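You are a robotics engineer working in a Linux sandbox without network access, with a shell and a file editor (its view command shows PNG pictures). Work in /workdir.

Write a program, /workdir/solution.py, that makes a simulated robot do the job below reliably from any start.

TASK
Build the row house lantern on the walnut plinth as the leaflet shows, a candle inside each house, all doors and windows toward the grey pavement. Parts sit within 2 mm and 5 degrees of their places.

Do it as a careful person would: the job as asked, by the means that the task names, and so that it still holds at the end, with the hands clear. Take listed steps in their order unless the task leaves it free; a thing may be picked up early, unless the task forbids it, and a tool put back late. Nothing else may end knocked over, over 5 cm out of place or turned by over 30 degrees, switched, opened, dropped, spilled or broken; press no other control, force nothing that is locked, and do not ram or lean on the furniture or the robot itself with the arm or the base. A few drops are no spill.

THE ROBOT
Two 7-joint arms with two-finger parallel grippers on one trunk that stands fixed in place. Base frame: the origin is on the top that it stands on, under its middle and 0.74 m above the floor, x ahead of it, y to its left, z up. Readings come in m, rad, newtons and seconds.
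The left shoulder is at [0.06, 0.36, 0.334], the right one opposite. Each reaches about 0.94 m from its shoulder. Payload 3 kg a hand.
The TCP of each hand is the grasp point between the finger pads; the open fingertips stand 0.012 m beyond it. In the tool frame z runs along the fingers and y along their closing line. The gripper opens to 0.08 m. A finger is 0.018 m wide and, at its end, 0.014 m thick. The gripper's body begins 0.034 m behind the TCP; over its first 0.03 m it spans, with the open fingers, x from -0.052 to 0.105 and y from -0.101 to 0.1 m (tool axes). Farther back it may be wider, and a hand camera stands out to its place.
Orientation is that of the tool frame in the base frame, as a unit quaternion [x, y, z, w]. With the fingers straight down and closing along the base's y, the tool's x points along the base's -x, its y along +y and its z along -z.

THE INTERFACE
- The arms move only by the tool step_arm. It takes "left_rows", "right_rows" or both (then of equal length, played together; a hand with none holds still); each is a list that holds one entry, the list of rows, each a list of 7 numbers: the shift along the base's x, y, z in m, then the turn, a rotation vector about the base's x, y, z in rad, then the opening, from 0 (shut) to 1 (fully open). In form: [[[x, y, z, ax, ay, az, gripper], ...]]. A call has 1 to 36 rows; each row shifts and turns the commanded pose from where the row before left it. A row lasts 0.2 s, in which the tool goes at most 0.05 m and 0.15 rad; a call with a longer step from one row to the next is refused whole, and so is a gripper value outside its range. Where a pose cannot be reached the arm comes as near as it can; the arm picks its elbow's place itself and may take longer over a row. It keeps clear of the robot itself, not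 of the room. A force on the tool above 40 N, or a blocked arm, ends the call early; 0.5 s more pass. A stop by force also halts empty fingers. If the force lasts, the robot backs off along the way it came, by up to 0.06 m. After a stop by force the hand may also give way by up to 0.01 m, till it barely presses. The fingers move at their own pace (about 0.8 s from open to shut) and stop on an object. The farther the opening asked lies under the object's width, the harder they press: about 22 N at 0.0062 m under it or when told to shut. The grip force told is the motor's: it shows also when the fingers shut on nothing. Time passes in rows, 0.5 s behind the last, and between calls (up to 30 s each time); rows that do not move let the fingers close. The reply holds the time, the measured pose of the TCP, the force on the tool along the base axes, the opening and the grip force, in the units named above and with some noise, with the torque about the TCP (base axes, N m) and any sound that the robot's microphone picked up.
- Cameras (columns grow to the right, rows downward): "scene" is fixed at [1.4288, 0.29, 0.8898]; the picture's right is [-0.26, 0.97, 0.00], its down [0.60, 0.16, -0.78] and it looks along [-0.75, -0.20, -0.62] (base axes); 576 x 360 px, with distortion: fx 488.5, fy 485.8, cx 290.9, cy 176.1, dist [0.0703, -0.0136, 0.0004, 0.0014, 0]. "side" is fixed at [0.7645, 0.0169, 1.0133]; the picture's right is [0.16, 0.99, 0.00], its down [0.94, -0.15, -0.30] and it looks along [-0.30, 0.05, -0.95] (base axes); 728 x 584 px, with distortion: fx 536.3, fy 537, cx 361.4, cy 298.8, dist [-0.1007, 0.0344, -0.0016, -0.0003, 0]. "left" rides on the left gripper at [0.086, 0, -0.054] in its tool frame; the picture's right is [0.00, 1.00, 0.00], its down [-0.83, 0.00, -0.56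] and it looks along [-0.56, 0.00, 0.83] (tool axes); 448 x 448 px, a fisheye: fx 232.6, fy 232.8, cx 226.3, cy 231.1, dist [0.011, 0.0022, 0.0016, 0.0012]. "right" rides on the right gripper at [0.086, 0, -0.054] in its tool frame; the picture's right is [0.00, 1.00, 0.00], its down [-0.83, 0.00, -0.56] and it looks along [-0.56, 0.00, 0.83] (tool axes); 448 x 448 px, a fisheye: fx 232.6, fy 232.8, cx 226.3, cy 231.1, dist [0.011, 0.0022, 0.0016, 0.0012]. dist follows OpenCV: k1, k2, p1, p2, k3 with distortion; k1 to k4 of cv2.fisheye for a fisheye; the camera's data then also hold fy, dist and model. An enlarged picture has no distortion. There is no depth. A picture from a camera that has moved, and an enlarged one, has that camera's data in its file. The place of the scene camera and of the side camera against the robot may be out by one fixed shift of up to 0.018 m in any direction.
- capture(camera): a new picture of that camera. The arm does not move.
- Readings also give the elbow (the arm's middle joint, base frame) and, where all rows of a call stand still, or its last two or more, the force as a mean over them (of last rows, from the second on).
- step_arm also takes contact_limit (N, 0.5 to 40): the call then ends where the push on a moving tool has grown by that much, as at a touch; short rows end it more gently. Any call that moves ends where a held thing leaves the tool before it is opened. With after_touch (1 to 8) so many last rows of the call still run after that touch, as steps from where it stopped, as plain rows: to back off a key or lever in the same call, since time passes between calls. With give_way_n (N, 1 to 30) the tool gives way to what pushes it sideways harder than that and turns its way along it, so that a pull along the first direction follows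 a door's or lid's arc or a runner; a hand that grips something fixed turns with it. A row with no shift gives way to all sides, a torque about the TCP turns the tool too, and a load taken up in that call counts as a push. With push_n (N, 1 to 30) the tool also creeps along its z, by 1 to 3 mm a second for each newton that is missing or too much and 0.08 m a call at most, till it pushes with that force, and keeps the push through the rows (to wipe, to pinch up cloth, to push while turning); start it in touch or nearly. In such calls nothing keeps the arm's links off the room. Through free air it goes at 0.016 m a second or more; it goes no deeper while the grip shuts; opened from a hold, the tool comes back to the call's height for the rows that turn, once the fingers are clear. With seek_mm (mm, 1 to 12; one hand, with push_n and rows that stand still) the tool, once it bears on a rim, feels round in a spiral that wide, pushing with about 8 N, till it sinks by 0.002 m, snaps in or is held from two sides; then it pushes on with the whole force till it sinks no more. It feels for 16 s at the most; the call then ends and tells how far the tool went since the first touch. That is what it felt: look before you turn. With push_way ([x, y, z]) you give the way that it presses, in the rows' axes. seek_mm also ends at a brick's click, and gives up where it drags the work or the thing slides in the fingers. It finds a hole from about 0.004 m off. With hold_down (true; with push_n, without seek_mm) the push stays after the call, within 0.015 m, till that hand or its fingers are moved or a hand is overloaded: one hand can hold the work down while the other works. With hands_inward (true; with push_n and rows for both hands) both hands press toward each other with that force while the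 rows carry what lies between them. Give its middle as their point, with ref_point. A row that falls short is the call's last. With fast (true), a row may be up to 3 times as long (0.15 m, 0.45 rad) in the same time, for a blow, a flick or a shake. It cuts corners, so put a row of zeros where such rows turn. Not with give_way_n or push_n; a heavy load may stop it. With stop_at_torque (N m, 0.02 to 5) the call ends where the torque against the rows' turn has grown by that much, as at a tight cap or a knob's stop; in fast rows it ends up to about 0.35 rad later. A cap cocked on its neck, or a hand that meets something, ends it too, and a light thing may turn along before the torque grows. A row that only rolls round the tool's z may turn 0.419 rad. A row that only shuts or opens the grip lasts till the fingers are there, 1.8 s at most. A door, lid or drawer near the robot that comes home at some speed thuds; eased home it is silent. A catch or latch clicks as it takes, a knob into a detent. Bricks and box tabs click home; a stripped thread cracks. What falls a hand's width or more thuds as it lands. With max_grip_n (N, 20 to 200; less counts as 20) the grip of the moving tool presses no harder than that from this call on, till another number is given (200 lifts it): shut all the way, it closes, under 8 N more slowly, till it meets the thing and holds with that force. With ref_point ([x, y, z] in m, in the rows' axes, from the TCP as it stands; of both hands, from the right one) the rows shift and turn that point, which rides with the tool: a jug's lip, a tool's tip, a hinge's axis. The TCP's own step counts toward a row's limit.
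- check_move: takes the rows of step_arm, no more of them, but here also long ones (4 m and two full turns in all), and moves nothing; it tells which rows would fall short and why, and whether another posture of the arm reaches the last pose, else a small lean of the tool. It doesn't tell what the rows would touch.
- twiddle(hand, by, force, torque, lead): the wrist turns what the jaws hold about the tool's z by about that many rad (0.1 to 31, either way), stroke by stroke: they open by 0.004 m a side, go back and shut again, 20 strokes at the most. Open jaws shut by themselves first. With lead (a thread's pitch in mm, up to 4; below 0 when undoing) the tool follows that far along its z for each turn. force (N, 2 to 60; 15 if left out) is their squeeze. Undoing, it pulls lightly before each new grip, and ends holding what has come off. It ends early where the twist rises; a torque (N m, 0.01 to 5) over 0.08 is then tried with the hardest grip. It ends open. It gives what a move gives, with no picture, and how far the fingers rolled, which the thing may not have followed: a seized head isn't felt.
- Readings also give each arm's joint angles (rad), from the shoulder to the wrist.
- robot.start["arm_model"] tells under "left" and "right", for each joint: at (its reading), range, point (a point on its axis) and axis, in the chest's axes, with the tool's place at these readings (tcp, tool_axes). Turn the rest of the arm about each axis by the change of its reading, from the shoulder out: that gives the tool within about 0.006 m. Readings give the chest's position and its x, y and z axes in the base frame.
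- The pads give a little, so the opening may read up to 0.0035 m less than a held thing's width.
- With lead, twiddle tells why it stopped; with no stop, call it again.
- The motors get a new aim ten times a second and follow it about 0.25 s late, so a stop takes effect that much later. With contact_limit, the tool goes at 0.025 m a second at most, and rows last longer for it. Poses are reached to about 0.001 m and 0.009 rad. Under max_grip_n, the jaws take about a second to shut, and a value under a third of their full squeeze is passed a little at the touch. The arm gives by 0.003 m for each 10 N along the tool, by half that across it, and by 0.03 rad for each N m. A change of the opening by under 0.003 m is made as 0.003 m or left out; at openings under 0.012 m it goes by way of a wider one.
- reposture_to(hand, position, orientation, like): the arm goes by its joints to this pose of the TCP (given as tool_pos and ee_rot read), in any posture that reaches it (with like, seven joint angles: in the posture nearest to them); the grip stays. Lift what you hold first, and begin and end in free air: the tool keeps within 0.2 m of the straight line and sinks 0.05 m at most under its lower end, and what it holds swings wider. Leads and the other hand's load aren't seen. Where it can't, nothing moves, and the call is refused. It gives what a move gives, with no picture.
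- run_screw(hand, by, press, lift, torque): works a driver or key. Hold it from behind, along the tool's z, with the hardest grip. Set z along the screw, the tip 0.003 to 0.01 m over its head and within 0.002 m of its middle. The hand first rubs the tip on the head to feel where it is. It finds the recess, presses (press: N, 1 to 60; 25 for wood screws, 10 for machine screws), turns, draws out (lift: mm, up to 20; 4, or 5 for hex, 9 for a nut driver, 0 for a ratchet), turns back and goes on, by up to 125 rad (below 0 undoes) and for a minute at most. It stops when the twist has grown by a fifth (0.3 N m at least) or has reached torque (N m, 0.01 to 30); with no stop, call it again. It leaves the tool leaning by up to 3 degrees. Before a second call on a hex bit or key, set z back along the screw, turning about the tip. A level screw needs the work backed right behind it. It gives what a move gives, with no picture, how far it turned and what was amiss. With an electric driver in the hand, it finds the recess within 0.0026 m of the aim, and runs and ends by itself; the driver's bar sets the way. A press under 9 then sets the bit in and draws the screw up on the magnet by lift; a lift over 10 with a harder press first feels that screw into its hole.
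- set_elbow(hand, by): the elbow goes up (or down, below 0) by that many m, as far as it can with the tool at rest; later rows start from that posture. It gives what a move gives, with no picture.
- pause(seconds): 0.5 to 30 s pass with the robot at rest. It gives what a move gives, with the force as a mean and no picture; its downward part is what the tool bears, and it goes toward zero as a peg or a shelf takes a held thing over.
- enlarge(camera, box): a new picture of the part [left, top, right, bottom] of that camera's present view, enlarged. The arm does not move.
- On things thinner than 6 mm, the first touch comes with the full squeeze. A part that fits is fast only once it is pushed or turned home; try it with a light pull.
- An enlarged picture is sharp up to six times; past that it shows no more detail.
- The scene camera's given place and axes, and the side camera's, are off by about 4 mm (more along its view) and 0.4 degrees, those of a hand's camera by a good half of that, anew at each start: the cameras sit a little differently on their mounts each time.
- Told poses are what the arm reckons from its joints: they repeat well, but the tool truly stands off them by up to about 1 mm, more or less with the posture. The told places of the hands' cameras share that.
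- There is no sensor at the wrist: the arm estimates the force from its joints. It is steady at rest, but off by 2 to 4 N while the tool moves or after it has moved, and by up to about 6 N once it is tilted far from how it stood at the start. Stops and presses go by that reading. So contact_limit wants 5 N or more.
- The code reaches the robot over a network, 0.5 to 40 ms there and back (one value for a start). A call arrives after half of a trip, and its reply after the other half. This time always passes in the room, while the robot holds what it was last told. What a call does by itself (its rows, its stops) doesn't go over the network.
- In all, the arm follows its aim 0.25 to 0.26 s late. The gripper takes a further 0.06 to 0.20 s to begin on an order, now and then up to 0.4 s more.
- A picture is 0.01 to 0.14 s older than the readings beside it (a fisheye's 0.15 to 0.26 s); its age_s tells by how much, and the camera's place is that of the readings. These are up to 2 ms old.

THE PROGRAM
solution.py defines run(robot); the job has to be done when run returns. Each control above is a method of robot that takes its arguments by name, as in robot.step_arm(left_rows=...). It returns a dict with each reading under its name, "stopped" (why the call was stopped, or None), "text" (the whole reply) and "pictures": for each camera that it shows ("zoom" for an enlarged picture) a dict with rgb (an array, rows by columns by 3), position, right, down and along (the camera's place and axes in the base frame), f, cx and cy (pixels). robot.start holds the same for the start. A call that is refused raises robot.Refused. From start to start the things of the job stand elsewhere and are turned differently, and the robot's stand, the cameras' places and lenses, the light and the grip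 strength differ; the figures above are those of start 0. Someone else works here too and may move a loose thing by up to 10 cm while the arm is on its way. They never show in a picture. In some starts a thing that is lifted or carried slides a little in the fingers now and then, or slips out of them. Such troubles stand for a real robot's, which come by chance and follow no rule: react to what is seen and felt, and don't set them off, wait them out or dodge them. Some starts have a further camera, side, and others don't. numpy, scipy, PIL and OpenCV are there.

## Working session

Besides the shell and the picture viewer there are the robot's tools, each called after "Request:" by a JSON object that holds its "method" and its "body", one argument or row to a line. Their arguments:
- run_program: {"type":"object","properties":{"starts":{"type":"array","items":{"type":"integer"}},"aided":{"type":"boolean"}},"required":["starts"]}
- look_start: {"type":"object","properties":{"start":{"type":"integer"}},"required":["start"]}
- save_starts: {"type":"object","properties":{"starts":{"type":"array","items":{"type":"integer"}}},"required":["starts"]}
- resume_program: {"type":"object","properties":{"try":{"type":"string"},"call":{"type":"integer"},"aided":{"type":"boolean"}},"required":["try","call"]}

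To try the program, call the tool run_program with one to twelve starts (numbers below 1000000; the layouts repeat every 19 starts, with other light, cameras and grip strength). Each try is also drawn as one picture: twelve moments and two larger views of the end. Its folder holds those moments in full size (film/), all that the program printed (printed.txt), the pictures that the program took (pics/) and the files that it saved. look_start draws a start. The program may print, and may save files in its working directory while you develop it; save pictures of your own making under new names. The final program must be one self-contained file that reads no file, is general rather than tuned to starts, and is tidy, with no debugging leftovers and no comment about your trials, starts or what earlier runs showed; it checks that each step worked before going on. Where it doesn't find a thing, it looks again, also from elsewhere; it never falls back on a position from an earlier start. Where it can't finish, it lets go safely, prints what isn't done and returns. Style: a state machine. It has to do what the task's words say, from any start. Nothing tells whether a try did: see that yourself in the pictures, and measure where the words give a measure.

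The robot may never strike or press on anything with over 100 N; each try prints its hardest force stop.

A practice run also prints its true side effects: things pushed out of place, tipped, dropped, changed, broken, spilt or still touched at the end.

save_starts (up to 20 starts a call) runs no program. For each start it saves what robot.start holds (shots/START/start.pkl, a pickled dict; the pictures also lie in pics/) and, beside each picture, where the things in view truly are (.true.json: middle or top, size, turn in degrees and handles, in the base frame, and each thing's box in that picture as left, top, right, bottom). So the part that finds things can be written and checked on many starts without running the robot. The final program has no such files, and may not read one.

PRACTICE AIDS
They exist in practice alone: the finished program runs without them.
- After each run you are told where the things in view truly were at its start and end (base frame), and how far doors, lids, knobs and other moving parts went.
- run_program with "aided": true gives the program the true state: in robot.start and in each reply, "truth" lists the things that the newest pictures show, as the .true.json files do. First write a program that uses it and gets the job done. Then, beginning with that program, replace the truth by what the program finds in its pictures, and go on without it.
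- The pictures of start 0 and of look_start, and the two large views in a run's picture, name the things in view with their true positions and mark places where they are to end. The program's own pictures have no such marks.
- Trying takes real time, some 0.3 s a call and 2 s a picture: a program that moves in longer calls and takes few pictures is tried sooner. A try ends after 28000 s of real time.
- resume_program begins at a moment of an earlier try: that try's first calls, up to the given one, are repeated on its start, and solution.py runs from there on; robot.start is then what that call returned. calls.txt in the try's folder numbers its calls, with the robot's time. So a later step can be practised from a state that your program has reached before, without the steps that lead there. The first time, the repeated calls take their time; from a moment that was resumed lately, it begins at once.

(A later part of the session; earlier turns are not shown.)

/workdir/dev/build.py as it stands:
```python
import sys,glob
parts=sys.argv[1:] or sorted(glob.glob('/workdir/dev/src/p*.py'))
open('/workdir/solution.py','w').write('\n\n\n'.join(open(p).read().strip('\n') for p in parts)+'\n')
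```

```bash
cd /workdir/dev; cat src/p0_head.py src/p4_arm.py; cat t_why8.py
```

```text
"""Builds the row house lantern on its plinth.

The hand cameras find every thing by fitting a model of its edges and colours to
enlarged pictures.  A planner tests each grip against models of the arms and of all
that stands on the table.  A state machine takes the parts in the leaflet's order:
locate, plan, grasp, carry, seat, verify.
"""
import heapq
import itertools
from collections import Counter
from dataclasses import dataclass, replace
from enum import Enum, auto
from functools import cached_property, lru_cache

import cv2
import numpy as np
from scipy.linalg import block_diag
from scipy.spatial.transform import Rotation

MM = 1e-3
DEG = np.pi / 180
X, Y, Z = np.eye(3)


# ---------------------------------------------------------------- poses

def turn(vector):
    """The rotation matrix of a rotation vector."""
    return cv2.Rodrigues(np.asarray(vector, float))[0]


def turn_between(start, end):
    """The rotation vector that takes one rotation matrix to another."""
    return Rotation.from_matrix(end @ start.T).as_rotvec()


def pose(position=(0, 0, 0), rotation=np.eye(3)):
    result = np.eye(4)
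    result[:3, :3], result[:3, 3] = rotation, position
    return result


def inverse(frame):
    return pose(-frame[:3, :3].T @ frame[:3, 3], frame[:3, :3].T)


def carry(frame, points):
    """Points given in a frame, as seen from that frame's parent."""
    return points @ frame[:3, :3].T + frame[:3, 3]


def shifted(frame, shift):
    return pose(frame[:3, 3] + shift, frame[:3, :3])


def nudged(frame, step, pivot):
    """A frame shifted by step[:3] and turned by step[3:] about a pivot."""
    rotation = turn(step[3:])
    return pose(pivot + step[:3] + rotation @ (frame[:3, 3] - pivot), rotation @ frame[:3, :3])


def heading(frame):
    return np.arctan2(frame[1, 0] - frame[0, 1], frame[0, 0] + frame[1, 1])


def level(azimuth):
    return np.array([np.cos(azimuth), np.sin(azimuth), 0])


def levelled(frame):
    return pose(frame[:3, 3], turn(heading(frame) * Z))


def lean(frame):
    """The angle between a frame's z and the vertical."""
    return np.arccos(np.clip(frame[2, 2], -1, 1))


def wrapped(angle):
    return (angle + np.pi) % (2 * np.pi) - np.pi


def length(vectors):
    return np.linalg.norm(vectors, axis=-1)


def unit(vectors):
    return vectors / (length(vectors)[..., None] + 1e-15)


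def dots(first, second):
    return np.einsum('...i,...i', first, second)
# ---------------------------------------------------------------- the arms

ROW_SHIFT, ROW_TURN, ROWS_PER_CALL = 45 * MM, 0.14, 36
JOINT_MARGIN, ELBOW_BEND, WRIST_BEND, LEAST_AGILITY = 0.1, 0.62, -0.25, 0.011
WRIST_OFFSET, WRIST_HEIGHT = 0.088, 0.21
TOUCH, EASY_BEARING = 7, 60 * DEG
CRUISE_ROOM, LINK_ROOM, LEAST_ROOM = 15 * MM, 8 * MM, 0.8 * MM
LOOSE, UNSEEN, SAFE_HEIGHT = 0.07, 0.29, 0.42
CLIMBS = np.array([0, 0.03, 0.06, 0.1, 0.16, 0.24, 0.32])
WRIST = ((0.1, 0.058), (0.13, 0.06), (0.17, 0.052), (0.205, 0.055), (0.24, 0.055))
FOREARM = ((0, -0.01, 0.06), (0, 0.075, 0.058), (0.07, 0.085, 0.045), (0.14, 0.065, 0.048),
           (0.21, 0.02, 0.07), (0.3, 0, 0.075))


class Halted(Exception):
    """A move did not get where it was sent."""


@dataclass
class Way:
    """The tool's poses up to a place above the end, those of the descent, and the arm's last posture."""
    lead: list
    descent: list
    posture: np.ndarray

    @property
    def poses(self):
        return self.lead + self.descent


def eased(steps):
    """Shares of a way that begin and end slowly, none of them longer than one of so many steps."""
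    count = int(np.ceil(steps)) + 2
    speeds = np.minimum(1, (np.minimum(np.arange(count), np.arange(count)[::-1]) + 0.7) / 2)
    return np.cumsum(speeds) / speeds.sum()


def glide(start, end, swing=None, about=None, shift=ROW_SHIFT):
    """The tool's poses, row by row, from start to end.

    swing is its turn about the vertical; with about, it keeps to an arc round that point.
    """
    if swing is None:
        swing = wrapped(hand_azimuth(end) - hand_azimuth(start))
    rest = Rotation.from_matrix((turn(swing * Z) @ start[:3, :3]).T @ end[:3, :3]).as_rotvec()
    first, last = start[:3, 3], end[:3, 3]
    span = length(last - first)
    if about is not None:
        near, far = (complex(*(point - about)[:2]) for point in (first, last))
        spiral = np.log(far / near)
        span = np.hypot(abs(spiral) * max(abs(near), abs(far)), last[2] - first[2])
    poses, steps = [], max(span / shift, (abs(swing) + length(rest)) / ROW_TURN)
    for share in eased(steps) if steps > 1e-3 else []:
        position = first + share * (last - first)
        if about is not None:
            point = near * np.exp(share * spiral)
            position[:2] = about[0] + point.real, about[1] + point.imag
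        poses.append(pose(position, turn(share * swing * Z) @ start[:3, :3] @ turn(share * rest)))
    return poses


def raised(tool, rise):
    """A pose of the tool that is so much higher, along the plane of the pads."""
    way = Z - tool[2, 1] * tool[:3, 1]
    return shifted(tool, rise * way / way[2])


def bulk_points(gap, load):
    """Some points on the hand and on what it holds, in the tool frame."""
    hand = hand_points(gap)[::3]
    return hand if load is None else np.concatenate([hand, carry(load.frame, load.shape.hull[::4])])


def sweeps_clear(things, poses, points, room):
    """Whether points on the tool keep some room from things in each of the poses."""
    return not poses or clearance(things, np.concatenate([carry(frame, points) for frame in poses]), reach=room) >= room


class Arm:
    """One arm: its readings, a model of its joints and links, and its moves."""

    def __init__(self, robot, name):
        self.robot, self.name = robot, name
        model = robot.start['arm_model'][name]
        chest = pose(robot.start['chest position'], np.array(robot.start['chest axes']).T)
        self.zero, self.limits = np.array(model['at']), np.array(model['range'])
        self.limits[[3, 5], 0] = ELBOW_BEND - JOINT_MARGIN, WRIST_BEND - JOINT_MARGIN
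        self.pivots = carry(chest, np.array(model['point']))
        self.axes = unit(np.array(model['axis'])) @ chest[:3, :3].T
        self.home = chest @ pose(model['tcp'], np.array(model['tool_axes']).T)
        self.twists = np.zeros((7, 4, 4))
        self.twists[:, :3, :3] = np.cross(np.eye(3), self.axes[:, None])
        self.twists[:, :3, 3] = np.cross(self.pivots, self.axes)
        self.base = self.pivots[0] * (1, 1, 0)
        self.pedestal = fixture([PEDESTAL], *self.base[:2])
        self.span = length(self.chain(np.eye(7)[3] * ELBOW_BEND)[1][5] - self.pivots[1])
        self.read(robot.start)
        self.order = min(self.gap, WIDE_OPEN)
        self.load = None

    def read(self, reply):
        """Takes the readings of a reply; returns why its call was stopped, or None."""
        rotation = Rotation.from_quat(reply[self.name + '_ee_rot']).as_matrix()
        self.tool = pose(reply[self.name + '_tool_pos'], rotation)
        self.joints = np.array(reply[self.name + '_joint angles'])
        self.gap = reply[self.name + '_finger_gap']
        return reply.get('stopped')

    # -- the model

    def chain(self, joints):
        """The tool's pose and the joints' pivots and axes in a posture."""
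        angles = (joints - self.zero)[:, None, None]
        frames = np.eye(4) + np.sin(angles) * self.twists + (1 - np.cos(angles)) * self.twists @ self.twists
        for i in range(1, 7):
            frames[i] = frames[i - 1] @ frames[i]
        pivots = (frames[:, :3, :3] @ self.pivots[..., None])[..., 0] + frames[:, :3, 3]
        return frames[6] @ self.home, pivots, (frames[:, :3, :3] @ self.axes[..., None])[..., 0]

    def follow(self, joints, poses):
        """The postures that the arm takes along poses, or None where it would near a limit or a singular posture.

        The margin to the limits grows along the way, as the forecast gets less sure.
        """
        first, postures, agilities = joints, [], []
        for target in poses:
            margin = min(JOINT_MARGIN, 0.015 + 0.003 * len(postures))
            low = np.minimum(self.limits[:, 0] + margin, first - 0.02)
            high = np.maximum(self.limits[:, 1] - margin, first + 0.02)
            before = joints
            for share in (0.5, 1, 1):
                tool, pivots, axes = self.chain(joints)
                error = np.append(target[:3, 3] - tool[:3, 3], cv2.Rodrigues(target[:3, :3] @ tool[:3, :3].T)[0])
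                effect = np.hstack([np.cross(axes, tool[:3, 3] - pivots), axes])
                joints = joints + effect @ np.linalg.solve(effect.T @ effect + 1e-7 * np.eye(6), share * error)
            agilities.append(abs(np.linalg.det(effect.T @ effect)) ** 0.5)
            if (joints < low).any() or (joints > high).any() or np.abs(joints - before).max() > 0.45:
                return None
            if agilities[-1] < min(LEAST_AGILITY, 0.8 * agilities[0]):
                return None
            postures.append(joints)
        return postures

    def links(self, joints):
        """Balls that enclose the links from the shoulder's housing to the flange: centres and radii."""
        tool, pivots, axes = self.chain(joints)
        shoulder, elbow, wrist, back, side = *pivots[[1, 3, 5]], -tool[:3, 2], np.sign(self.base[1])
        inward, upward = -side * axes[5], np.sign(axes[4] @ (elbow - wrist)) * axes[4]
        balls = [(shoulder + 0.095 * side * axes[1] - 0.035 * Z, 0.04),
                 (shoulder + 0.45 * (pivots[2] - shoulder), 0.055), (elbow, 0.11)]
        balls += [(tool[:3, 3] + along * back, radius) for along, radius in WRIST]
        balls += [(wrist + along * upward + aside * inward, radius) for along, aside, radius in FOREARM]
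        return tuple(np.array(column) for column in zip(*balls))

    def links_clear(self, postures, things, room):
        if not postures:
            return True
        centres, radii = (np.concatenate(column) for column in zip(*map(self.links, postures)))
        return clearance([thing for thing in things if thing is not self.pedestal], centres, radii) >= room

    def route(self, joints, start, end, things, gap, load=None, ceiling=LOOSE, leeway=0.0):
        """A free way up, across above a ceiling and down, or None.  With leeway it may pass closer to things."""
        hand, laden = bulk_points(gap, None), bulk_points(gap, load)
        hand_room, link_room = LEAST_ROOM - leeway, LINK_ROOM - 2 * leeway
        swing = wrapped(hand_azimuth(end) - hand_azimuth(start))
        base = ceiling + CRUISE_ROOM - min(carry(frame, laden)[:, 2].min() - frame[2, 3] for frame in (start, end))
        heights = np.unique(np.maximum(base + CLIMBS, min(start[2, 3], end[2, 3])))
        for swing in (swing, swing - 2 * np.pi * np.sign(swing)):
            for height in heights:
                first, last = (raised(frame, max(0, height - frame[2, 3])) for frame in (start, end))
                up, across, down = glide(start, first), glide(first, last, swing, self.base), glide(last, end)
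                if not sweeps_clear(things, across, laden, CRUISE_ROOM):
                    continue
                postures = self.follow(joints, up + across + down)
                if postures is None or not self.links_clear(postures[-1:], things, link_room):
                    break
                if not sweeps_clear(things, down, hand, hand_room):
                    return None
                rising, onward = postures[:len(up)], postures[len(up):]
                if self.links_clear(rising, things, 0) and self.links_clear(onward, things, link_room):
                    return Way(up + across, down, postures[-1] if postures else joints)
        return None

    def reaches(self, tool):
        """Whether the wrist can come near enough to a pose of the tool."""
        x, y, z = carry(inverse(tool), self.pivots[1])
        return np.hypot(np.hypot(x, y) - WRIST_OFFSET, z + WRIST_HEIGHT) < self.span

    def bearing(self, point):
        return np.arctan2(*(point[:2] - self.base[:2])[::-1])

    def postures(self, point):
        """The azimuths and elbow swings from which a point may be worked at, the plainest first."""
        azimuth = np.clip(self.bearing(point), -EASY_BEARING, EASY_BEARING)
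        return [(azimuth, swing * DEG * np.sign(self.base[1])) for swing in (0, 50, 90, -50)]

    def easy_posture(self, azimuth, swing=0.0):
        """A high posture that points toward an azimuth and has the elbow swung to one side."""
        hand, joints = np.sign(self.axes[0, 2]), np.array([0, 0.27, 0, 1.55, 0, np.pi - 1.82, 0])
        upright = self.chain(joints)[0]
        for _ in range(round(abs(swing) / 0.1)):
            joints = self.follow(joints + 0.1 * np.sign(swing) * hand * np.array([1, 0, -1, 0, 0, 0, 0]), [upright])[0]
        return joints + azimuth * hand * np.eye(7)[0]

    # -- the moves

    def rows(self, poses):
        return [[*(after[:3, 3] - before[:3, 3]), *turn_between(before[:3, :3], after[:3, :3]), self.order / WIDE_OPEN]
                for before, after in zip([self.tool] + poses, poses)]

    def play(self, rows, **guards):
        """Plays rows; returns why they were stopped, or None."""
        for chunk in np.array_split(rows, -(-len(rows) // ROWS_PER_CALL)) if rows else ():
            stopped = self.read(self.robot.step_arm(**{self.name + '_rows': [chunk.tolist()]}, **guards))
            if stopped:
                return stopped
        return None

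    def drive(self, poses):
        """Moves along poses, all the way."""
        stopped = self.play(self.rows(poses))
        if stopped or poses and length(self.tool[:3, 3] - poses[-1][:3, 3]) > 8 * MM:
            raise Halted(stopped or 'the arm fell short')

    def feel_down(self, end, last_bit):
        """Feels its way down to a pose, slowly over the last bit; returns how far above it the tool stops."""
        for height, shift in ((last_bit, 10 * MM), (0, 2 * MM)):
            if self.play(self.rows(glide(self.tool, raised(end, height), shift=shift)), contact_limit=TOUCH):
                break
        return self.tool[2, 3] - end[2, 3]

    def trim(self, end):
        """Nudges the tool sideways until it stands exactly over a pose."""
        for near_enough in np.linspace(0.25, 0.5, 14) * MM:
            error = (end - self.tool)[:3, 3] * (1, 1, 0)
            if length(error) < near_enough or self.play(self.rows([shifted(self.tool, 0.6 * error)])):
                break

    def can_drive(self, poses):
        rows = self.rows(poses[::-1 - len(poses) // ROWS_PER_CALL][::-1])
        return not rows or 'would fall short' not in self.robot.check_move(**{self.name + '_rows': [rows]})['text']

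    def grip(self, gap):
        self.order = min(gap, WIDE_OPEN)
        for _ in range(2):
            if not self.play([[0] * 6 + [self.order / WIDE_OPEN]]):
                break

    def settle(self):
        self.read(self.robot.pause(seconds=0.5))

    def lift(self, rise):
        self.play(self.rows(glide(self.tool, raised(self.tool, rise))))

    def stand(self, azimuth, swing=0.0):
        """Rises clear of everything, swings away from the mast and goes into an easy posture."""
        outward, bearing = np.sign(self.base[1]), self.bearing(self.tool[:3, 3])
        first = outward * max(outward * bearing, -EASY_BEARING)
        if self.tool[2, 3] < SAFE_HEIGHT - 0.05 or first != bearing:
            self.lift(max(0, UNSEEN - self.tool[2, 3]))
            radius = np.clip(length((self.tool[:3, 3] - self.base)[:2]), 0.45, 0.6)
            high = self.base + radius * level(first) + SAFE_HEIGHT * Z
            ways = [glide(self.tool, pose(high, turn(twist * Z) @ self.tool[:3, :3])) for twist in (0, 0.5, -0.5)]
            self.play(self.rows(next((way for way in ways if self.follow(self.joints, way)), ways[0])))
        for step in np.linspace(first, azimuth, 2 + int(abs(azimuth - first) / (75 * DEG)))[1:]:
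            self.reposture(self.easy_posture(step, swing))

    def reposture(self, joints, tries=4):
        """Goes by the joints into a posture.  Where the robot finds no way, the tool is led a part of it."""
        tool = self.chain(joints)[0]
        try:
            stopped = self.read(self.robot.reposture_to(
                hand=self.name, position=tool[:3, 3].tolist(), like=joints.tolist(),
                orientation=Rotation.from_matrix(tool[:3, :3]).as_quat().tolist()))
        except self.robot.Refused as refusal:
            if tries == 1:
                raise Halted(str(refusal))
            change = (joints - self.joints) / 4
            poses = [self.chain(self.joints + share * change)[0] for share in eased(np.abs(change).sum() / 0.06)]
            self.play(self.rows([shifted(frame, max(0, self.tool[2, 3] - frame[2, 3]) * Z) for frame in poses]))
            return self.reposture(joints, tries - 1)
        if stopped:
            raise Halted(stopped)
from rp import *
def why(arm,joints,start,end,things,gap,load):
    hand,laden=bulk_points(gap,None),bulk_points(gap,load); swing=wrapped(hand_azimuth(end)-hand_azimuth(start))
    base=LOOSE+CRUISE_ROOM-min(carry(f,laden)[:,2].min()-f[2,3] for f in (start,end)); heights=np.unique(np.maximum(base+CLIMBS,min(start[2,3],end[2,3]))); out=[]
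    for swing in (swing,swing-2*np.pi*np.sign(swing)):
        for h in heights:
            first,last=(raised(f,max(0,h-f[2,3])) for f in (start,end)); up,ac,down=glide(start,first),glide(first,last,swing,arm.base),glide(last,end)
            if not sweeps_clear(things,ac,laden,CRUISE_ROOM): continue
            P=arm.follow(joints,up+ac+down)
            if P is None:
                k=max(k for k in range(len(up+ac+down)) if arm.follow(joints,(up+ac+down)[:k]) is not None); q=(arm.follow(joints,(up+ac+down)[:k]) or [joints])[-1]
                out.append('sw%.0f h%.2f limit at %d/%d/%d/%d %s'%(swing/DEG,h,k,len(up),len(ac),len(down),q.round(2))); break
            c,rr=arm.links(P[-1]); T=[t for t in things if t is not arm.pedestal]; rooms=[clearance(T,c[i:i+1],rr[i]) for i in range(len(c))]
            out.append('sw%.0f h%.2f link%d %.1f hand %.1f q%s'%(swing/DEG,h,np.argmin(rooms),min(rooms)*1e3,clearance(things,np.concatenate([carry(f,hand) for f in down]))*1e3,P[-1].round(2))); break
    return out
for a in sys.argv[1:]:
    name,n0,n=a.split(':'); n=int(n); n0=int(n0); r=Run(name); snaps=r.snaps
    r.snaps=[[s for s in snaps if s['n']==n0 and s['state']=='approach'][0]|{'n':0}]; b=r.at(n0); arm=b.arm; print(arm.limits.round(2).tolist())
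    r.snaps=[[s for s in snaps if s['n']==n and s['state']=='transport'][0]|{'n':0}]; b2=r.at(n)
    part=min(b.loose_parts(),key=lambda t:length(t.centre-b2.arm.tool[:3,3])); b.part=part; e=next(b.errands())
    pl=Planner(arm,b.scene.others(part)); pick,put=pl.transfer(e); print(a,'pick az%.0f put az%.0f tilt %.0f'%(hand_azimuth(pick.tool)/DEG,hand_azimuth(put.tool)/DEG,np.arcsin(put.tool[2,0])/DEG),'forecast',pick.way.posture.round(2),'real',b2.arm.joints.round(2))
    print('  direct',why(arm,arm.joints,arm.tool,put.tool,pl.things,put.gap,None)); print('  leads',why(arm,pick.way.posture,pick.tool,put.tool,pl.things,put.gap,pick.grip.load)); print('  real',why(b2.arm,b2.arm.joints,b2.arm.tool,put.tool,b2.scene.others()+[TABLE],put.gap,b2.arm.load))
    for po in arm.postures(put.tool[:3,3]): j=arm.easy_posture(*po); print('  easy',round(po[1]/DEG),why(arm,j,arm.chain(j)[0],put.tool,pl.things,put.gap,b2.arm.load))
```

```bash
cd /workdir/dev; rm -rf src_030; cp -r src src_030; python3 build.py; python3 lint.py; wc -l ../solution.py; grep -n "open(\|truth\|pickle\|debug\|imwrite\|print(" ../solution.py; free -m; cat fin.py
```

```text
unused ['approach', 'calibrate', 'choose', 'finish', 'grasp', 'inspect', 'measure', 'plan', 'put_back', 'recover', 'release', 'seat', 'survey', 'take_stock', 'transport', 'verify']
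2184 lines; over 120: 0 max 120
2183 ../solution.py
1675:        print(f'Setback with {self.step or "the survey"}: {reason}')
2176:            print(f'The arm could not be parked: {trouble}')
2178:        print('Not done: ' + ', '.join(undone) if undone else 'The lantern is built.')
               total        used        free      shared  buff/cache   available
Mem:            3984         388        3370          13         470        3595
Swap:              0           0           0
from rp import *
def table(truth):
    P=from_truth([t for t in truth if t['name']=='walnut plinth'][0]).frame; P[2,3]=0; out=[]
    for st in leaflet_steps():
        c=[t for t in truth if KINDS.get(t['name']) is st.kind]
        if not c: continue
        goal=(P@st.place)[:3,3]; t=min(c,key=lambda t:length(np.array(t['centre'])-goal-st.kind.shape.centre[2]*Z))
        d=(np.array(t['centre'])-goal)@P[:3,:3]*1e3
        out.append('%s(%.1f %.1f z%.1f y%.0f)'%(''.join(w[0] for w in st.kind.name.split()),d[0],d[1],d[2],0 if st.kind.spun else wrapped(t['yaw']*DEG-heading(P))/DEG))
    return ' '.join(out)
if __name__=='__main__':
    for a in sys.argv[1:]:
        name,n=a.split(':'); print(name,table(Run(name).at(int(n)).truth))
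```

Request:
{"method": "run_program", "body": {
  "starts": [200,201,202,203,204,205,206,207,208,209]
}}

```text
start 200: the program ran to its end; ended at 940 s after 765 calls; force stops 0; side effects: none; picture: runs/031_start200/film.png
truly, at the start (base frame, m): walnut plinth middle [0.403, 0.019, 0.013], turned -92.0 degrees; battery candle middle [0.486, 0.245, 0.021], turned 43.0 degrees; red ground floor piece middle [0.325, -0.261, 0.024], turned 102.0 degrees; red upper floor piece middle [0.306, -0.161, 0.026], turned 44.0 degrees; gable roof piece middle [0.599, 0.132, 0.023], turned 46.0 degrees; battery candle middle [0.474, 0.521, 0.016], turned -140.0 degrees; teal ground floor piece middle [0.132, -0.221, 0.029], turned 42.0 degrees; teal upper floor piece middle [0.193, -0.047, 0.026], turned 42.0 degrees; teal upper floor piece middle [0.134, -0.106, 0.026], turned 47.0 degrees; flat roof piece middle [0.25, -0.104, 0.017], turned 44.0 degrees; chimney pot middle [0.636, 0.218, 0.016], turned -116.0 degrees; battery candle middle [0.762, 0.183, 0.016], turned 93.0 degrees; yellow ground floor piece middle [0.222, -0.197, 0.029], turned 95.0 degrees; yellow upper floor piece middle [0.542, 0.189, 0.026], turned 47.0 degrees; mansard roof piece middle [0.076, -0.165, 0.023], turned 45.0 degrees; chimney pot middle [0.508, 0.283, 0.016], turned 175.0 degrees
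truly, at the end (base frame, m): walnut plinth middle [0.403, 0.019, 0.013], turned -92.0 degrees; battery candle middle [0.41, 0.077, 0.032], turned -28.0 degrees; red ground floor piece middle [0.41, 0.077, 0.04], turned -92.0 degrees; red upper floor piece middle [0.41, 0.077, 0.079], turned -92.0 degrees; gable roof piece middle [0.41, 0.078, 0.112], turned -92.0 degrees; battery candle middle [0.406, -0.04, 0.032], turned 142.0 degrees; teal ground floor piece middle [0.408, 0.019, 0.04], turned -92.0 degrees; teal upper floor piece middle [0.408, 0.019, 0.079], turned -93.0 degrees; teal upper floor piece middle [0.408, 0.019, 0.115], turned -93.0 degrees; flat roof piece middle [0.408, 0.019, 0.142], turned -93.0 degrees; chimney pot middle [0.417, 0.007, 0.155], turned -153.0 degrees; battery candle middle [0.408, 0.019, 0.032], turned 57.0 degrees; yellow ground floor piece middle [0.405, -0.039, 0.04], turned -92.0 degrees; yellow upper floor piece middle [0.406, -0.039, 0.079], turned -92.0 degrees; mansard roof piece middle [0.406, -0.039, 0.112], turned -92.0 degrees; chimney pot middle [0.418, -0.032, 0.132], turned -17.0 degrees
The lantern is built.

start 201: the program ran to its end; ended at 972 s after 817 calls; force stops 0; side effects: none; picture: runs/031_start201/film.png
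truly, at the start (base frame, m): walnut plinth middle [0.427, -0.023, 0.013], turned 103.0 degrees; battery candle middle [0.486, 0.245, 0.021], turned 43.0 degrees; red ground floor piece middle [0.179, -0.265, 0.029], turned 180.0 degrees; red upper floor piece middle [0.292, -0.161, 0.026], turned 41.0 degrees; gable roof piece middle [0.599, 0.132, 0.023], turned 46.0 degrees; battery candle middle [0.627, 0.209, 0.021], turned -90.0 degrees; teal ground floor piece middle [0.116, -0.213, 0.029], turned 40.0 degrees; teal upper floor piece middle [0.185, -0.043, 0.026], turned 39.0 degrees; teal upper floor piece middle [0.123, -0.098, 0.026], turned 44.0 degrees; flat roof piece middle [0.239, -0.102, 0.017], turned 41.0 degrees; chimney pot middle [0.636, 0.334, 0.016], turned -115.0 degrees; battery candle middle [0.658, 0.29, 0.021], turned -56.0 degrees; yellow ground floor piece middle [0.177, -0.158, 0.029], turned 42.0 degrees; yellow upper floor piece middle [0.542, 0.189, 0.026], turned 47.0 degrees; mansard roof piece middle [0.062, -0.154, 0.023], turned 42.0 degrees; chimney pot middle [0.47, 0.347, 0.011], turned -159.0 degrees
truly, at the end (base frame, m): walnut plinth middle [0.427, -0.024, 0.013], turned 103.0 degrees; battery candle middle [0.435, -0.081, 0.032], turned 7.0 degrees; red ground floor piece middle [0.435, -0.081, 0.04], turned 103.0 degrees; red upper floor piece middle [0.435, -0.082, 0.079], turned 103.0 degrees; gable roof piece middle [0.436, -0.082, 0.112], turned 103.0 degrees; battery candle middle [0.422, -0.024, 0.032], turned -126.0 degrees; teal ground floor piece middle [0.422, -0.025, 0.04], turned 103.0 degrees; teal upper floor piece middle [0.422, -0.025, 0.079], turned 103.0 degrees; teal upper floor piece middle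 [0.422, -0.024, 0.115], turned 103.0 degrees; flat roof piece middle [0.422, -0.025, 0.142], turned 103.0 degrees; chimney pot middle [0.41, -0.016, 0.155], turned -150.0 degrees; battery candle middle [0.41, 0.032, 0.032], turned -93.0 degrees; yellow ground floor piece middle [0.409, 0.032, 0.04], turned 103.0 degrees; yellow upper floor piece middle [0.41, 0.032, 0.079], turned 103.0 degrees; mansard roof piece middle [0.409, 0.032, 0.112], turned 102.0 degrees; chimney pot middle [0.399, 0.022, 0.132], turned 20.0 degrees
The lantern is built.

start 202: the program ran to its end; ended at 1183 s after 957 calls; force stops 0; side effects: none; picture: runs/031_start202/film.png
truly, at the start (base frame, m): walnut plinth middle [0.406, -0.018, 0.013], turned 120.0 degrees; battery candle middle [0.486, 0.245, 0.021], turned 43.0 degrees; red ground floor piece middle [0.243, -0.195, 0.029], turned 50.0 degrees; red upper floor piece middle [0.297, -0.132, 0.026], turned 49.0 degrees; gable roof piece middle [0.599, 0.132, 0.023], turned 46.0 degrees; battery candle middle [0.631, 0.22, 0.021], turned -129.0 degrees; teal ground floor piece middle [0.153, -0.229, 0.029], turned 166.0 degrees; teal upper floor piece middle [0.175, -0.028, 0.026], turned 47.0 degrees; teal upper floor piece middle [0.121, -0.091, 0.026], turned 51.0 degrees; flat roof piece middle [0.236, -0.08, 0.017], turned 48.0 degrees; chimney pot middle [0.67, 0.282, 0.016], turned -109.0 degrees; battery candle middle [0.771, 0.193, 0.016], turned 110.0 degrees; yellow ground floor piece middle [0.182, -0.143, 0.029], turned 49.0 degrees; yellow upper floor piece middle [0.542, 0.189, 0.026], turned 47.0 degrees; mansard roof piece middle [0.067, -0.154, 0.023], turned 49.0 degrees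; chimney pot middle [0.472, 0.335, 0.011], turned 17.0 degrees
truly, at the end (base frame, m): walnut plinth middle [0.405, -0.017, 0.013], turned 120.0 degrees; battery candle middle [0.431, -0.071, 0.032], turned -5.0 degrees; red ground floor piece middle [0.431, -0.07, 0.04], turned 120.0 degrees; red upper floor piece middle [0.431, -0.071, 0.079], turned 121.0 degrees; gable roof piece middle [0.431, -0.07, 0.112], turned 121.0 degrees; battery candle middle [0.401, -0.019, 0.032], turned -165.0 degrees; teal ground floor piece middle [0.401, -0.019, 0.04], turned 120.0 degrees; teal upper floor piece middle [0.401, -0.019, 0.115], turned 120.0 degrees; teal upper floor piece middle [0.401, -0.019, 0.079], turned 120.0 degrees; flat roof piece middle [0.401, -0.02, 0.142], turned 121.0 degrees; chimney pot middle [0.387, -0.014, 0.155], turned -158.0 degrees; battery candle middle [0.372, 0.03, 0.032], turned 74.0 degrees; yellow ground floor piece middle [0.372, 0.031, 0.04], turned 120.0 degrees; yellow upper floor piece middle [0.371, 0.031, 0.079], turned 121.0 degrees; mansard roof piece middle [0.371, 0.031, 0.112], turned 120.0 degrees; chimney pot middle [0.365, 0.018, 0.132], turned -29.0 degrees
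Setback with the teal ground floor of panel 3: a part is set aside
Setback with the teal upper floor of panel 4: the grip no longer fits
Setback with the teal upper floor of panel 4: the grip no longer fits
Setback with the teal upper floor of panel 5: stopped in row 4 (left hand): the held thing left the tool; the commanded pose is now the measured one
Setback with the teal upper floor of panel 5: there is no way down
Setback with the mansard roof of panel 6: a part is set aside
The lantern is built.

start 203: the program ran to its end; ended at 1007 s after 873 calls; force stops 0; side effects: none; picture: runs/031_start203/film.png
truly, at the start (base frame, m): walnut plinth middle [0.388, 0.056, 0.013], turned -167.0 degrees; battery candle middle [0.486, 0.245, 0.021], turned 43.0 degrees; red ground floor piece middle [0.217, -0.247, 0.029], turned -114.0 degrees; red upper floor piece middle [0.306, -0.161, 0.026], turned 44.0 degrees; gable roof piece middle [0.599, 0.132, 0.023], turned 46.0 degrees; battery candle middle [0.702, 0.128, 0.016], turned 127.0 degrees; teal ground floor piece middle [0.132, -0.221, 0.029], turned 42.0 degrees; teal upper floor piece middle [0.193, -0.047, 0.026], turned 42.0 degrees; teal upper floor piece middle [0.134, -0.106, 0.026], turned 47.0 degrees; flat roof piece middle [0.25, -0.104, 0.017], turned 44.0 degrees; chimney pot middle [0.651, 0.16, 0.016], turned 32.0 degrees; battery candle middle [0.771, 0.201, 0.016], turned 169.0 degrees; yellow ground floor piece middle [0.191, -0.163, 0.029], turned 45.0 degrees; yellow upper floor piece middle [0.542, 0.189, 0.026], turned 47.0 degrees; mansard roof piece middle [0.076, -0.165, 0.023], turned 45.0 degrees; chimney pot middle [0.537, 0.283, 0.016], turned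 39.0 degrees
truly, at the end (base frame, m): walnut plinth middle [0.388, 0.056, 0.013], turned -167.0 degrees; battery candle middle [0.446, 0.063, 0.032], turned 19.0 degrees; red ground floor piece middle [0.446, 0.063, 0.04], turned -167.0 degrees; red upper floor piece middle [0.447, 0.063, 0.079], turned -167.0 degrees; gable roof piece middle [0.447, 0.062, 0.112], turned -167.0 degrees; battery candle middle [0.389, 0.05, 0.032], turned 103.0 degrees; teal ground floor piece middle [0.39, 0.05, 0.04], turned -168.0 degrees; teal upper floor piece middle [0.389, 0.051, 0.079], turned -167.0 degrees; teal upper floor piece middle [0.389, 0.05, 0.115], turned -167.0 degrees; flat roof piece middle [0.39, 0.05, 0.142], turned -168.0 degrees; chimney pot middle [0.38, 0.038, 0.155], turned 9.0 degrees; battery candle middle [0.333, 0.038, 0.032], turned 145.0 degrees; yellow ground floor piece middle [0.332, 0.038, 0.04], turned -167.0 degrees; yellow upper floor piece middle [0.332, 0.038, 0.079], turned -168.0 degrees; mansard roof piece middle [0.332, 0.037, 0.112], turned -168.0 degrees; chimney pot middle [0.342, 0.028, 0.132], turned 67.0 degrees
Setback with the red upper floor of panel 4: the hand met something
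Setback with the tree of panel 8: there is no way down
The lantern is built.

start 204: the program ran to its end; ended at 1253 s after 867 calls; force stops 0; side effects: none; picture: runs/031_start204/film.png
truly, at the start (base frame, m): walnut plinth middle [0.406, 0.023, 0.013], turned 156.0 degrees; battery candle middle [0.486, 0.245, 0.021], turned 43.0 degrees; red ground floor piece middle [0.237, -0.198, 0.029], turned 48.0 degrees; red upper floor piece middle [0.293, -0.136, 0.026], turned 47.0 degrees; gable roof piece middle [0.599, 0.132, 0.023], turned 46.0 degrees; battery candle middle [0.69, 0.263, 0.021], turned 26.0 degrees; teal ground floor piece middle [0.123, -0.206, 0.029], turned 46.0 degrees; teal upper floor piece middle [0.174, -0.029, 0.026], turned 45.0 degrees; teal upper floor piece middle [0.118, -0.091, 0.026], turned 50.0 degrees; flat roof piece middle [0.233, -0.083, 0.017], turned 47.0 degrees; chimney pot middle [0.586, 0.374, 0.016], turned -43.0 degrees; battery candle middle [0.658, 0.191, 0.021], turned 48.0 degrees; yellow ground floor piece middle [0.178, -0.145, 0.029], turned 48.0 degrees; yellow upper floor piece middle [0.542, 0.189, 0.026], turned 47.0 degrees; mansard roof piece middle [0.063, -0.153, 0.023], turned 48.0 degrees; chimney pot middle [0.76, 0.189, 0.011], turned 121.0 degrees
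truly, at the end (base frame, m): walnut plinth middle [0.406, 0.023, 0.013], turned 156.0 degrees; battery candle middle [0.456, -0.005, 0.032], turned 7.0 degrees; red ground floor piece middle [0.457, -0.005, 0.04], turned 156.0 degrees; red upper floor piece middle [0.458, -0.005, 0.079], turned 156.0 degrees; gable roof piece middle [0.458, -0.006, 0.112], turned 156.0 degrees; battery candle middle [0.351, 0.042, 0.032], turned 13.0 degrees; teal ground floor piece middle [0.403, 0.018, 0.04], turned 156.0 degrees; teal upper floor piece middle [0.403, 0.019, 0.079], turned 156.0 degrees; teal upper floor piece middle [0.404, 0.019, 0.115], turned 156.0 degrees; flat roof piece middle [0.404, 0.019, 0.142], turned 156.0 degrees; chimney pot middle [0.353, 0.028, 0.132], turned 148.0 degrees; battery candle middle [0.404, 0.019, 0.032], turned 12.0 degrees; yellow ground floor piece middle [0.351, 0.043, 0.04], turned 156.0 degrees; yellow upper floor piece middle [0.35, 0.043, 0.079], turned 156.0 degrees; mansard roof piece middle [0.35, 0.043, 0.112], turned 155.0 degrees; chimney pot middle [0.389, 0.014, 0.155], turned 73.0 degrees
Setback with the candle of panel 2: it does not go down
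Setback with the mansard roof of panel 6: a part is set aside
The lantern is built.

start 205: the program ran to its end; ended at 1058 s after 830 calls; force stops 0; side effects: none; picture: runs/031_start205/film.png
truly, at the start (base frame, m): walnut plinth middle [0.412, -0.005, 0.013], turned -76.0 degrees; battery candle middle [0.486, 0.245, 0.021], turned 43.0 degrees; red ground floor piece middle [0.247, -0.219, 0.029], turned 45.0 degrees; red upper floor piece middle [0.306, -0.161, 0.026], turned 44.0 degrees; gable roof piece middle [0.599, 0.132, 0.023], turned 46.0 degrees; battery candle middle [0.653, 0.269, 0.021], turned -169.0 degrees; teal ground floor piece middle [0.153, -0.222, 0.029], turned 46.0 degrees; teal upper floor piece middle [0.193, -0.047, 0.026], turned 42.0 degrees; teal upper floor piece middle [0.134, -0.106, 0.026], turned 47.0 degrees; flat roof piece middle [0.25, -0.104, 0.017], turned 44.0 degrees; chimney pot middle [0.653, 0.186, 0.016], turned 88.0 degrees; battery candle middle [0.716, 0.222, 0.021], turned -46.0 degrees; yellow ground floor piece middle [0.191, -0.163, 0.029], turned 45.0 degrees; yellow upper floor piece middle [0.542, 0.189, 0.026], turned 47.0 degrees; mansard roof piece middle [0.076, -0.165, 0.023], turned 45.0 degrees; chimney pot middle [0.479, 0.338, 0.007], turned 43.0 degrees
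truly, at the end (base frame, m): walnut plinth middle [0.412, -0.005, 0.013], turned -76.0 degrees; battery candle middle [0.403, 0.052, 0.032], turned 20.0 degrees; red ground floor piece middle [0.403, 0.053, 0.04], turned -76.0 degrees; red upper floor piece middle [0.403, 0.053, 0.079], turned -76.0 degrees; gable roof piece middle [0.403, 0.053, 0.112], turned -76.0 degrees; battery candle middle [0.417, -0.004, 0.032], turned 155.0 degrees; teal ground floor piece middle [0.417, -0.004, 0.04], turned -76.0 degrees; teal upper floor piece middle [0.418, -0.004, 0.079], turned -76.0 degrees; teal upper floor piece middle [0.417, -0.004, 0.115], turned -76.0 degrees; flat roof piece middle [0.417, -0.004, 0.142], turned -76.0 degrees; chimney pot middle [0.441, -0.051, 0.132], turned 52.0 degrees; battery candle middle [0.431, -0.061, 0.032], turned 134.0 degrees; yellow ground floor piece middle [0.431, -0.061, 0.04], turned -76.0 degrees; yellow upper floor piece middle [0.431, -0.061, 0.079], turned -76.0 degrees; mansard roof piece middle [0.432, -0.061, 0.112], turned -76.0 degrees; chimney pot middle [0.43, -0.014, 0.155], turned -99.0 degrees
Setback with the chimney pot of panel 7: a part is set aside
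Setback with the tree of panel 8: it does not go down
The lantern is built.

start 206: the program ran to its end; ended at 1106 s after 928 calls; force stops 0; side effects: none; picture: runs/031_start206/film.png
truly, at the start (base frame, m): walnut plinth middle [0.432, 0.024, 0.013], turned -14.0 degrees; battery candle middle [0.486, 0.245, 0.021], turned 43.0 degrees; red ground floor piece middle [0.237, -0.221, 0.029], turned 43.0 degrees; red upper floor piece middle [0.298, -0.165, 0.026], turned 42.0 degrees; gable roof piece middle [0.599, 0.132, 0.023], turned 46.0 degrees; battery candle middle [0.713, 0.141, 0.016], turned -94.0 degrees; teal ground floor piece middle [0.122, -0.219, 0.029], turned 40.0 degrees; teal upper floor piece middle [0.189, -0.047, 0.026], turned 40.0 degrees; teal upper floor piece middle [0.128, -0.104, 0.026], turned 45.0 degrees; flat roof piece middle [0.244, -0.106, 0.017], turned 41.0 degrees; chimney pot middle [0.57, 0.28, 0.016], turned 97.0 degrees; battery candle middle [0.612, 0.231, 0.021], turned -100.0 degrees; yellow ground floor piece middle [0.183, -0.162, 0.029], turned 43.0 degrees; yellow upper floor piece middle [0.542, 0.189, 0.026], turned 47.0 degrees; mansard roof piece middle [0.068, -0.16, 0.023], turned 43.0 degrees; chimney pot middle [0.614, 0.323, 0.016], turned 123.0 degrees
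truly, at the end (base frame, m): walnut plinth middle [0.432, 0.025, 0.013], turned -14.0 degrees; battery candle middle [0.377, 0.043, 0.032], turned -4.0 degrees; red ground floor piece middle [0.376, 0.044, 0.04], turned -14.0 degrees; red upper floor piece middle [0.376, 0.044, 0.079], turned -14.0 degrees; gable roof piece middle [0.377, 0.044, 0.112], turned -14.0 degrees; battery candle middle [0.49, 0.015, 0.032], turned -94.0 degrees; teal ground floor piece middle [0.432, 0.029, 0.04], turned -14.0 degrees; teal upper floor piece middle [0.432, 0.03, 0.079], turned -14.0 degrees; teal upper floor piece middle [0.433, 0.03, 0.115], turned -14.0 degrees; flat roof piece middle [0.432, 0.03, 0.142], turned -15.0 degrees; chimney pot middle [0.485, 0.029, 0.132], turned 27.0 degrees; battery candle middle [0.433, 0.029, 0.032], turned -113.0 degrees; yellow ground floor piece middle [0.49, 0.015, 0.04], turned -14.0 degrees; yellow upper floor piece middle [0.49, 0.016, 0.079], turned -14.0 degrees; mansard roof piece middle [0.49, 0.015, 0.112], turned -14.0 degrees; chimney pot middle [0.447, 0.036, 0.155], turned 62.0 degrees
Setback with the flat roof of panel 6: it is 1.6 mm and 0.2 degrees off
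Setback with the tree of panel 8: there is no way to carry it
Setback with the tree of panel 8: a part is set aside
The lantern is built.

start 207: the program ran to its end; ended at 1060 s after 872 calls; force stops 0; side effects: none; picture: runs/031_start207/film.png
truly, at the start (base frame, m): walnut plinth middle [0.428, 0.048, 0.013], turned -49.0 degrees; battery candle middle [0.486, 0.245, 0.021], turned 43.0 degrees; red ground floor piece middle [0.206, -0.269, 0.029], turned -138.0 degrees; red upper floor piece middle [0.306, -0.161, 0.026], turned 44.0 degrees; gable roof piece middle [0.599, 0.132, 0.023], turned 46.0 degrees; battery candle middle [0.709, 0.131, 0.016], turned 116.0 degrees; teal ground floor piece middle [0.132, -0.221, 0.029], turned 42.0 degrees; teal upper floor piece middle [0.193, -0.047, 0.026], turned 42.0 degrees; teal upper floor piece middle [0.134, -0.106, 0.026], turned 47.0 degrees; flat roof piece middle [0.25, -0.104, 0.017], turned 44.0 degrees; chimney pot middle [0.709, 0.209, 0.016], turned -53.0 degrees; battery candle middle [0.525, 0.373, 0.016], turned 134.0 degrees; yellow ground floor piece middle [0.191, -0.163, 0.029], turned 45.0 degrees; yellow upper floor piece middle [0.542, 0.189, 0.026], turned 47.0 degrees; mansard roof piece middle [0.076, -0.165, 0.023], turned 45.0 degrees; chimney pot middle [0.629, 0.312, 0.016], turned -34.0 degrees
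truly, at the end (base frame, m): walnut plinth middle [0.428, 0.048, 0.013], turned -49.0 degrees; battery candle middle [0.394, 0.095, 0.032], turned 19.0 degrees; red ground floor piece middle [0.393, 0.095, 0.04], turned -49.0 degrees; red upper floor piece middle [0.394, 0.095, 0.079], turned -49.0 degrees; gable roof piece middle [0.393, 0.095, 0.112], turned -49.0 degrees; battery candle middle [0.432, 0.052, 0.032], turned 103.0 degrees; teal ground floor piece middle [0.432, 0.052, 0.04], turned -49.0 degrees; teal upper floor piece middle [0.432, 0.052, 0.079], turned -49.0 degrees; teal upper floor piece middle [0.432, 0.052, 0.115], turned -49.0 degrees; flat roof piece middle [0.432, 0.052, 0.142], turned -49.0 degrees; chimney pot middle [0.474, 0.021, 0.132], turned -125.0 degrees; battery candle middle [0.47, 0.008, 0.032], turned -30.0 degrees; yellow ground floor piece middle [0.471, 0.008, 0.04], turned -48.0 degrees; yellow upper floor piece middle [0.471, 0.008, 0.079], turned -49.0 degrees; mansard roof piece middle [0.471, 0.008, 0.112], turned -48.0 degrees; chimney pot middle [0.447, 0.05, 0.155], turned -45.0 degrees
Setback with the tree of panel 8: there is no way down
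Setback with the tree of panel 8: there is no way to carry it
Setback with the tree of panel 8: a part is set aside
The lantern is built.

start 208: the program ran to its end; ended at 1139 s after 941 calls; force stops 0; side effects: none; picture: runs/031_start208/film.png
truly, at the start (base frame, m): walnut plinth middle [0.422, 0.018, 0.013], turned -15.0 degrees; battery candle middle [0.486, 0.245, 0.021], turned 43.0 degrees; red ground floor piece middle [0.231, -0.21, 0.029], turned 44.0 degrees; red upper floor piece middle [0.292, -0.153, 0.026], turned 43.0 degrees; gable roof piece middle [0.599, 0.132, 0.023], turned 46.0 degrees; battery candle middle [0.587, 0.238, 0.021], turned -80.0 degrees; teal ground floor piece middle [0.258, -0.327, 0.024], turned 46.0 degrees; teal upper floor piece middle [0.181, -0.037, 0.026], turned 41.0 degrees; teal upper floor piece middle [0.121, -0.094, 0.026], turned 46.0 degrees; flat roof piece middle [0.237, -0.095, 0.017], turned 42.0 degrees; chimney pot middle [0.526, 0.399, 0.011], turned -124.0 degrees; battery candle middle [0.453, 0.337, 0.016], turned 95.0 degrees; yellow ground floor piece middle [0.176, -0.152, 0.029], turned 43.0 degrees; yellow upper floor piece middle [0.542, 0.189, 0.026], turned 47.0 degrees; mansard roof piece middle [0.061, -0.151, 0.023], turned 43.0 degrees; chimney pot middle [0.558, 0.417, 0.011], turned 124.0 degrees
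truly, at the end (base frame, m): walnut plinth middle [0.422, 0.018, 0.013], turned -15.0 degrees; battery candle middle [0.367, 0.038, 0.032], turned 7.0 degrees; red ground floor piece middle [0.367, 0.038, 0.04], turned -15.0 degrees; red upper floor piece middle [0.367, 0.038, 0.079], turned -15.0 degrees; gable roof piece middle [0.368, 0.038, 0.112], turned -15.0 degrees; battery candle middle [0.423, 0.023, 0.032], turned -140.0 degrees; teal ground floor piece middle [0.423, 0.023, 0.04], turned -15.0 degrees; teal upper floor piece middle [0.423, 0.023, 0.079], turned -15.0 degrees; teal upper floor piece middle [0.423, 0.023, 0.115], turned -15.0 degrees; flat roof piece middle [0.423, 0.023, 0.142], turned -15.0 degrees; chimney pot middle [0.475, 0.021, 0.132], turned -159.0 degrees; battery candle middle [0.479, 0.008, 0.032], turned 83.0 degrees; yellow ground floor piece middle [0.479, 0.008, 0.04], turned -15.0 degrees; yellow upper floor piece middle [0.48, 0.008, 0.079], turned -15.0 degrees; mansard roof piece middle [0.48, 0.008, 0.112], turned -15.0 degrees; chimney pot middle [0.437, 0.029, 0.155], turned 89.0 degrees
Setback with the teal ground floor of panel 3: the fingers do not hold it
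Setback with the teal ground floor of panel 3: the part has gone
Setback with the yellow ground floor of panel 3: stopped in row 5 (left hand): the held thing left the tool; the commanded pose is now the measured one
The lantern is built.

start 209: the program ran to its end; ended at 1121 s after 889 calls; force stops 0; side effects: none; picture: runs/031_start209/film.png
truly, at the start (base frame, m): walnut plinth middle [0.474, -0.014, 0.013], turned 170.0 degrees; battery candle middle [0.521, 0.21, 0.021], turned 43.0 degrees; red ground floor piece middle [0.288, -0.226, 0.029], turned 53.0 degrees; red upper floor piece middle [0.337, -0.16, 0.026], turned 52.0 degrees; gable roof piece middle [0.634, 0.097, 0.023], turned 46.0 degrees; battery candle middle [0.488, 0.301, 0.016], turned -175.0 degrees; teal ground floor piece middle [0.174, -0.245, 0.029], turned 51.0 degrees; teal upper floor piece middle [0.209, -0.064, 0.026], turned 50.0 degrees; teal upper floor piece middle [0.16, -0.13, 0.026], turned 55.0 degrees; flat roof piece middle [0.273, -0.112, 0.017], turned 52.0 degrees; chimney pot middle [0.572, 0.218, 0.016], turned -72.0 degrees; battery candle middle [0.717, 0.259, 0.021], turned 103.0 degrees; yellow ground floor piece middle [0.224, -0.178, 0.029], turned 53.0 degrees; yellow upper floor piece middle [0.578, 0.153, 0.026], turned 47.0 degrees; mansard roof piece middle [0.11, -0.197, 0.023], turned 53.0 degrees; chimney pot middle [0.782, 0.168, 0.011], turned -162.0 degrees
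truly, at the end (base frame, m): walnut plinth middle [0.474, -0.014, 0.013], turned 170.0 degrees; battery candle middle [0.531, -0.028, 0.032], turned 32.0 degrees; red ground floor piece middle [0.531, -0.029, 0.04], turned 170.0 degrees; red upper floor piece middle [0.532, -0.028, 0.079], turned 170.0 degrees; gable roof piece middle [0.532, -0.029, 0.112], turned 170.0 degrees; battery candle middle [0.474, -0.019, 0.032], turned 142.0 degrees; teal ground floor piece middle [0.474, -0.019, 0.04], turned 170.0 degrees; teal upper floor piece middle [0.473, -0.018, 0.079], turned 170.0 degrees; teal upper floor piece middle [0.473, -0.018, 0.115], turned 170.0 degrees; flat roof piece middle [0.473, -0.018, 0.142], turned 170.0 degrees; chimney pot middle [0.423, -0.022, 0.132], turned -85.0 degrees; battery candle middle [0.416, -0.01, 0.032], turned 56.0 degrees; yellow ground floor piece middle [0.417, -0.009, 0.04], turned 170.0 degrees; yellow upper floor piece middle [0.416, -0.009, 0.079], turned 170.0 degrees; mansard roof piece middle [0.417, -0.009, 0.112], turned 170.0 degrees; chimney pot middle [0.46, -0.026, 0.155], turned 7.0 degrees
Setback with the candle of panel 2: it does not go down
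Setback with the red ground floor of panel 3: it does not go down
Setback with the teal upper floor of panel 5: the part has gone
The lantern is built.
```

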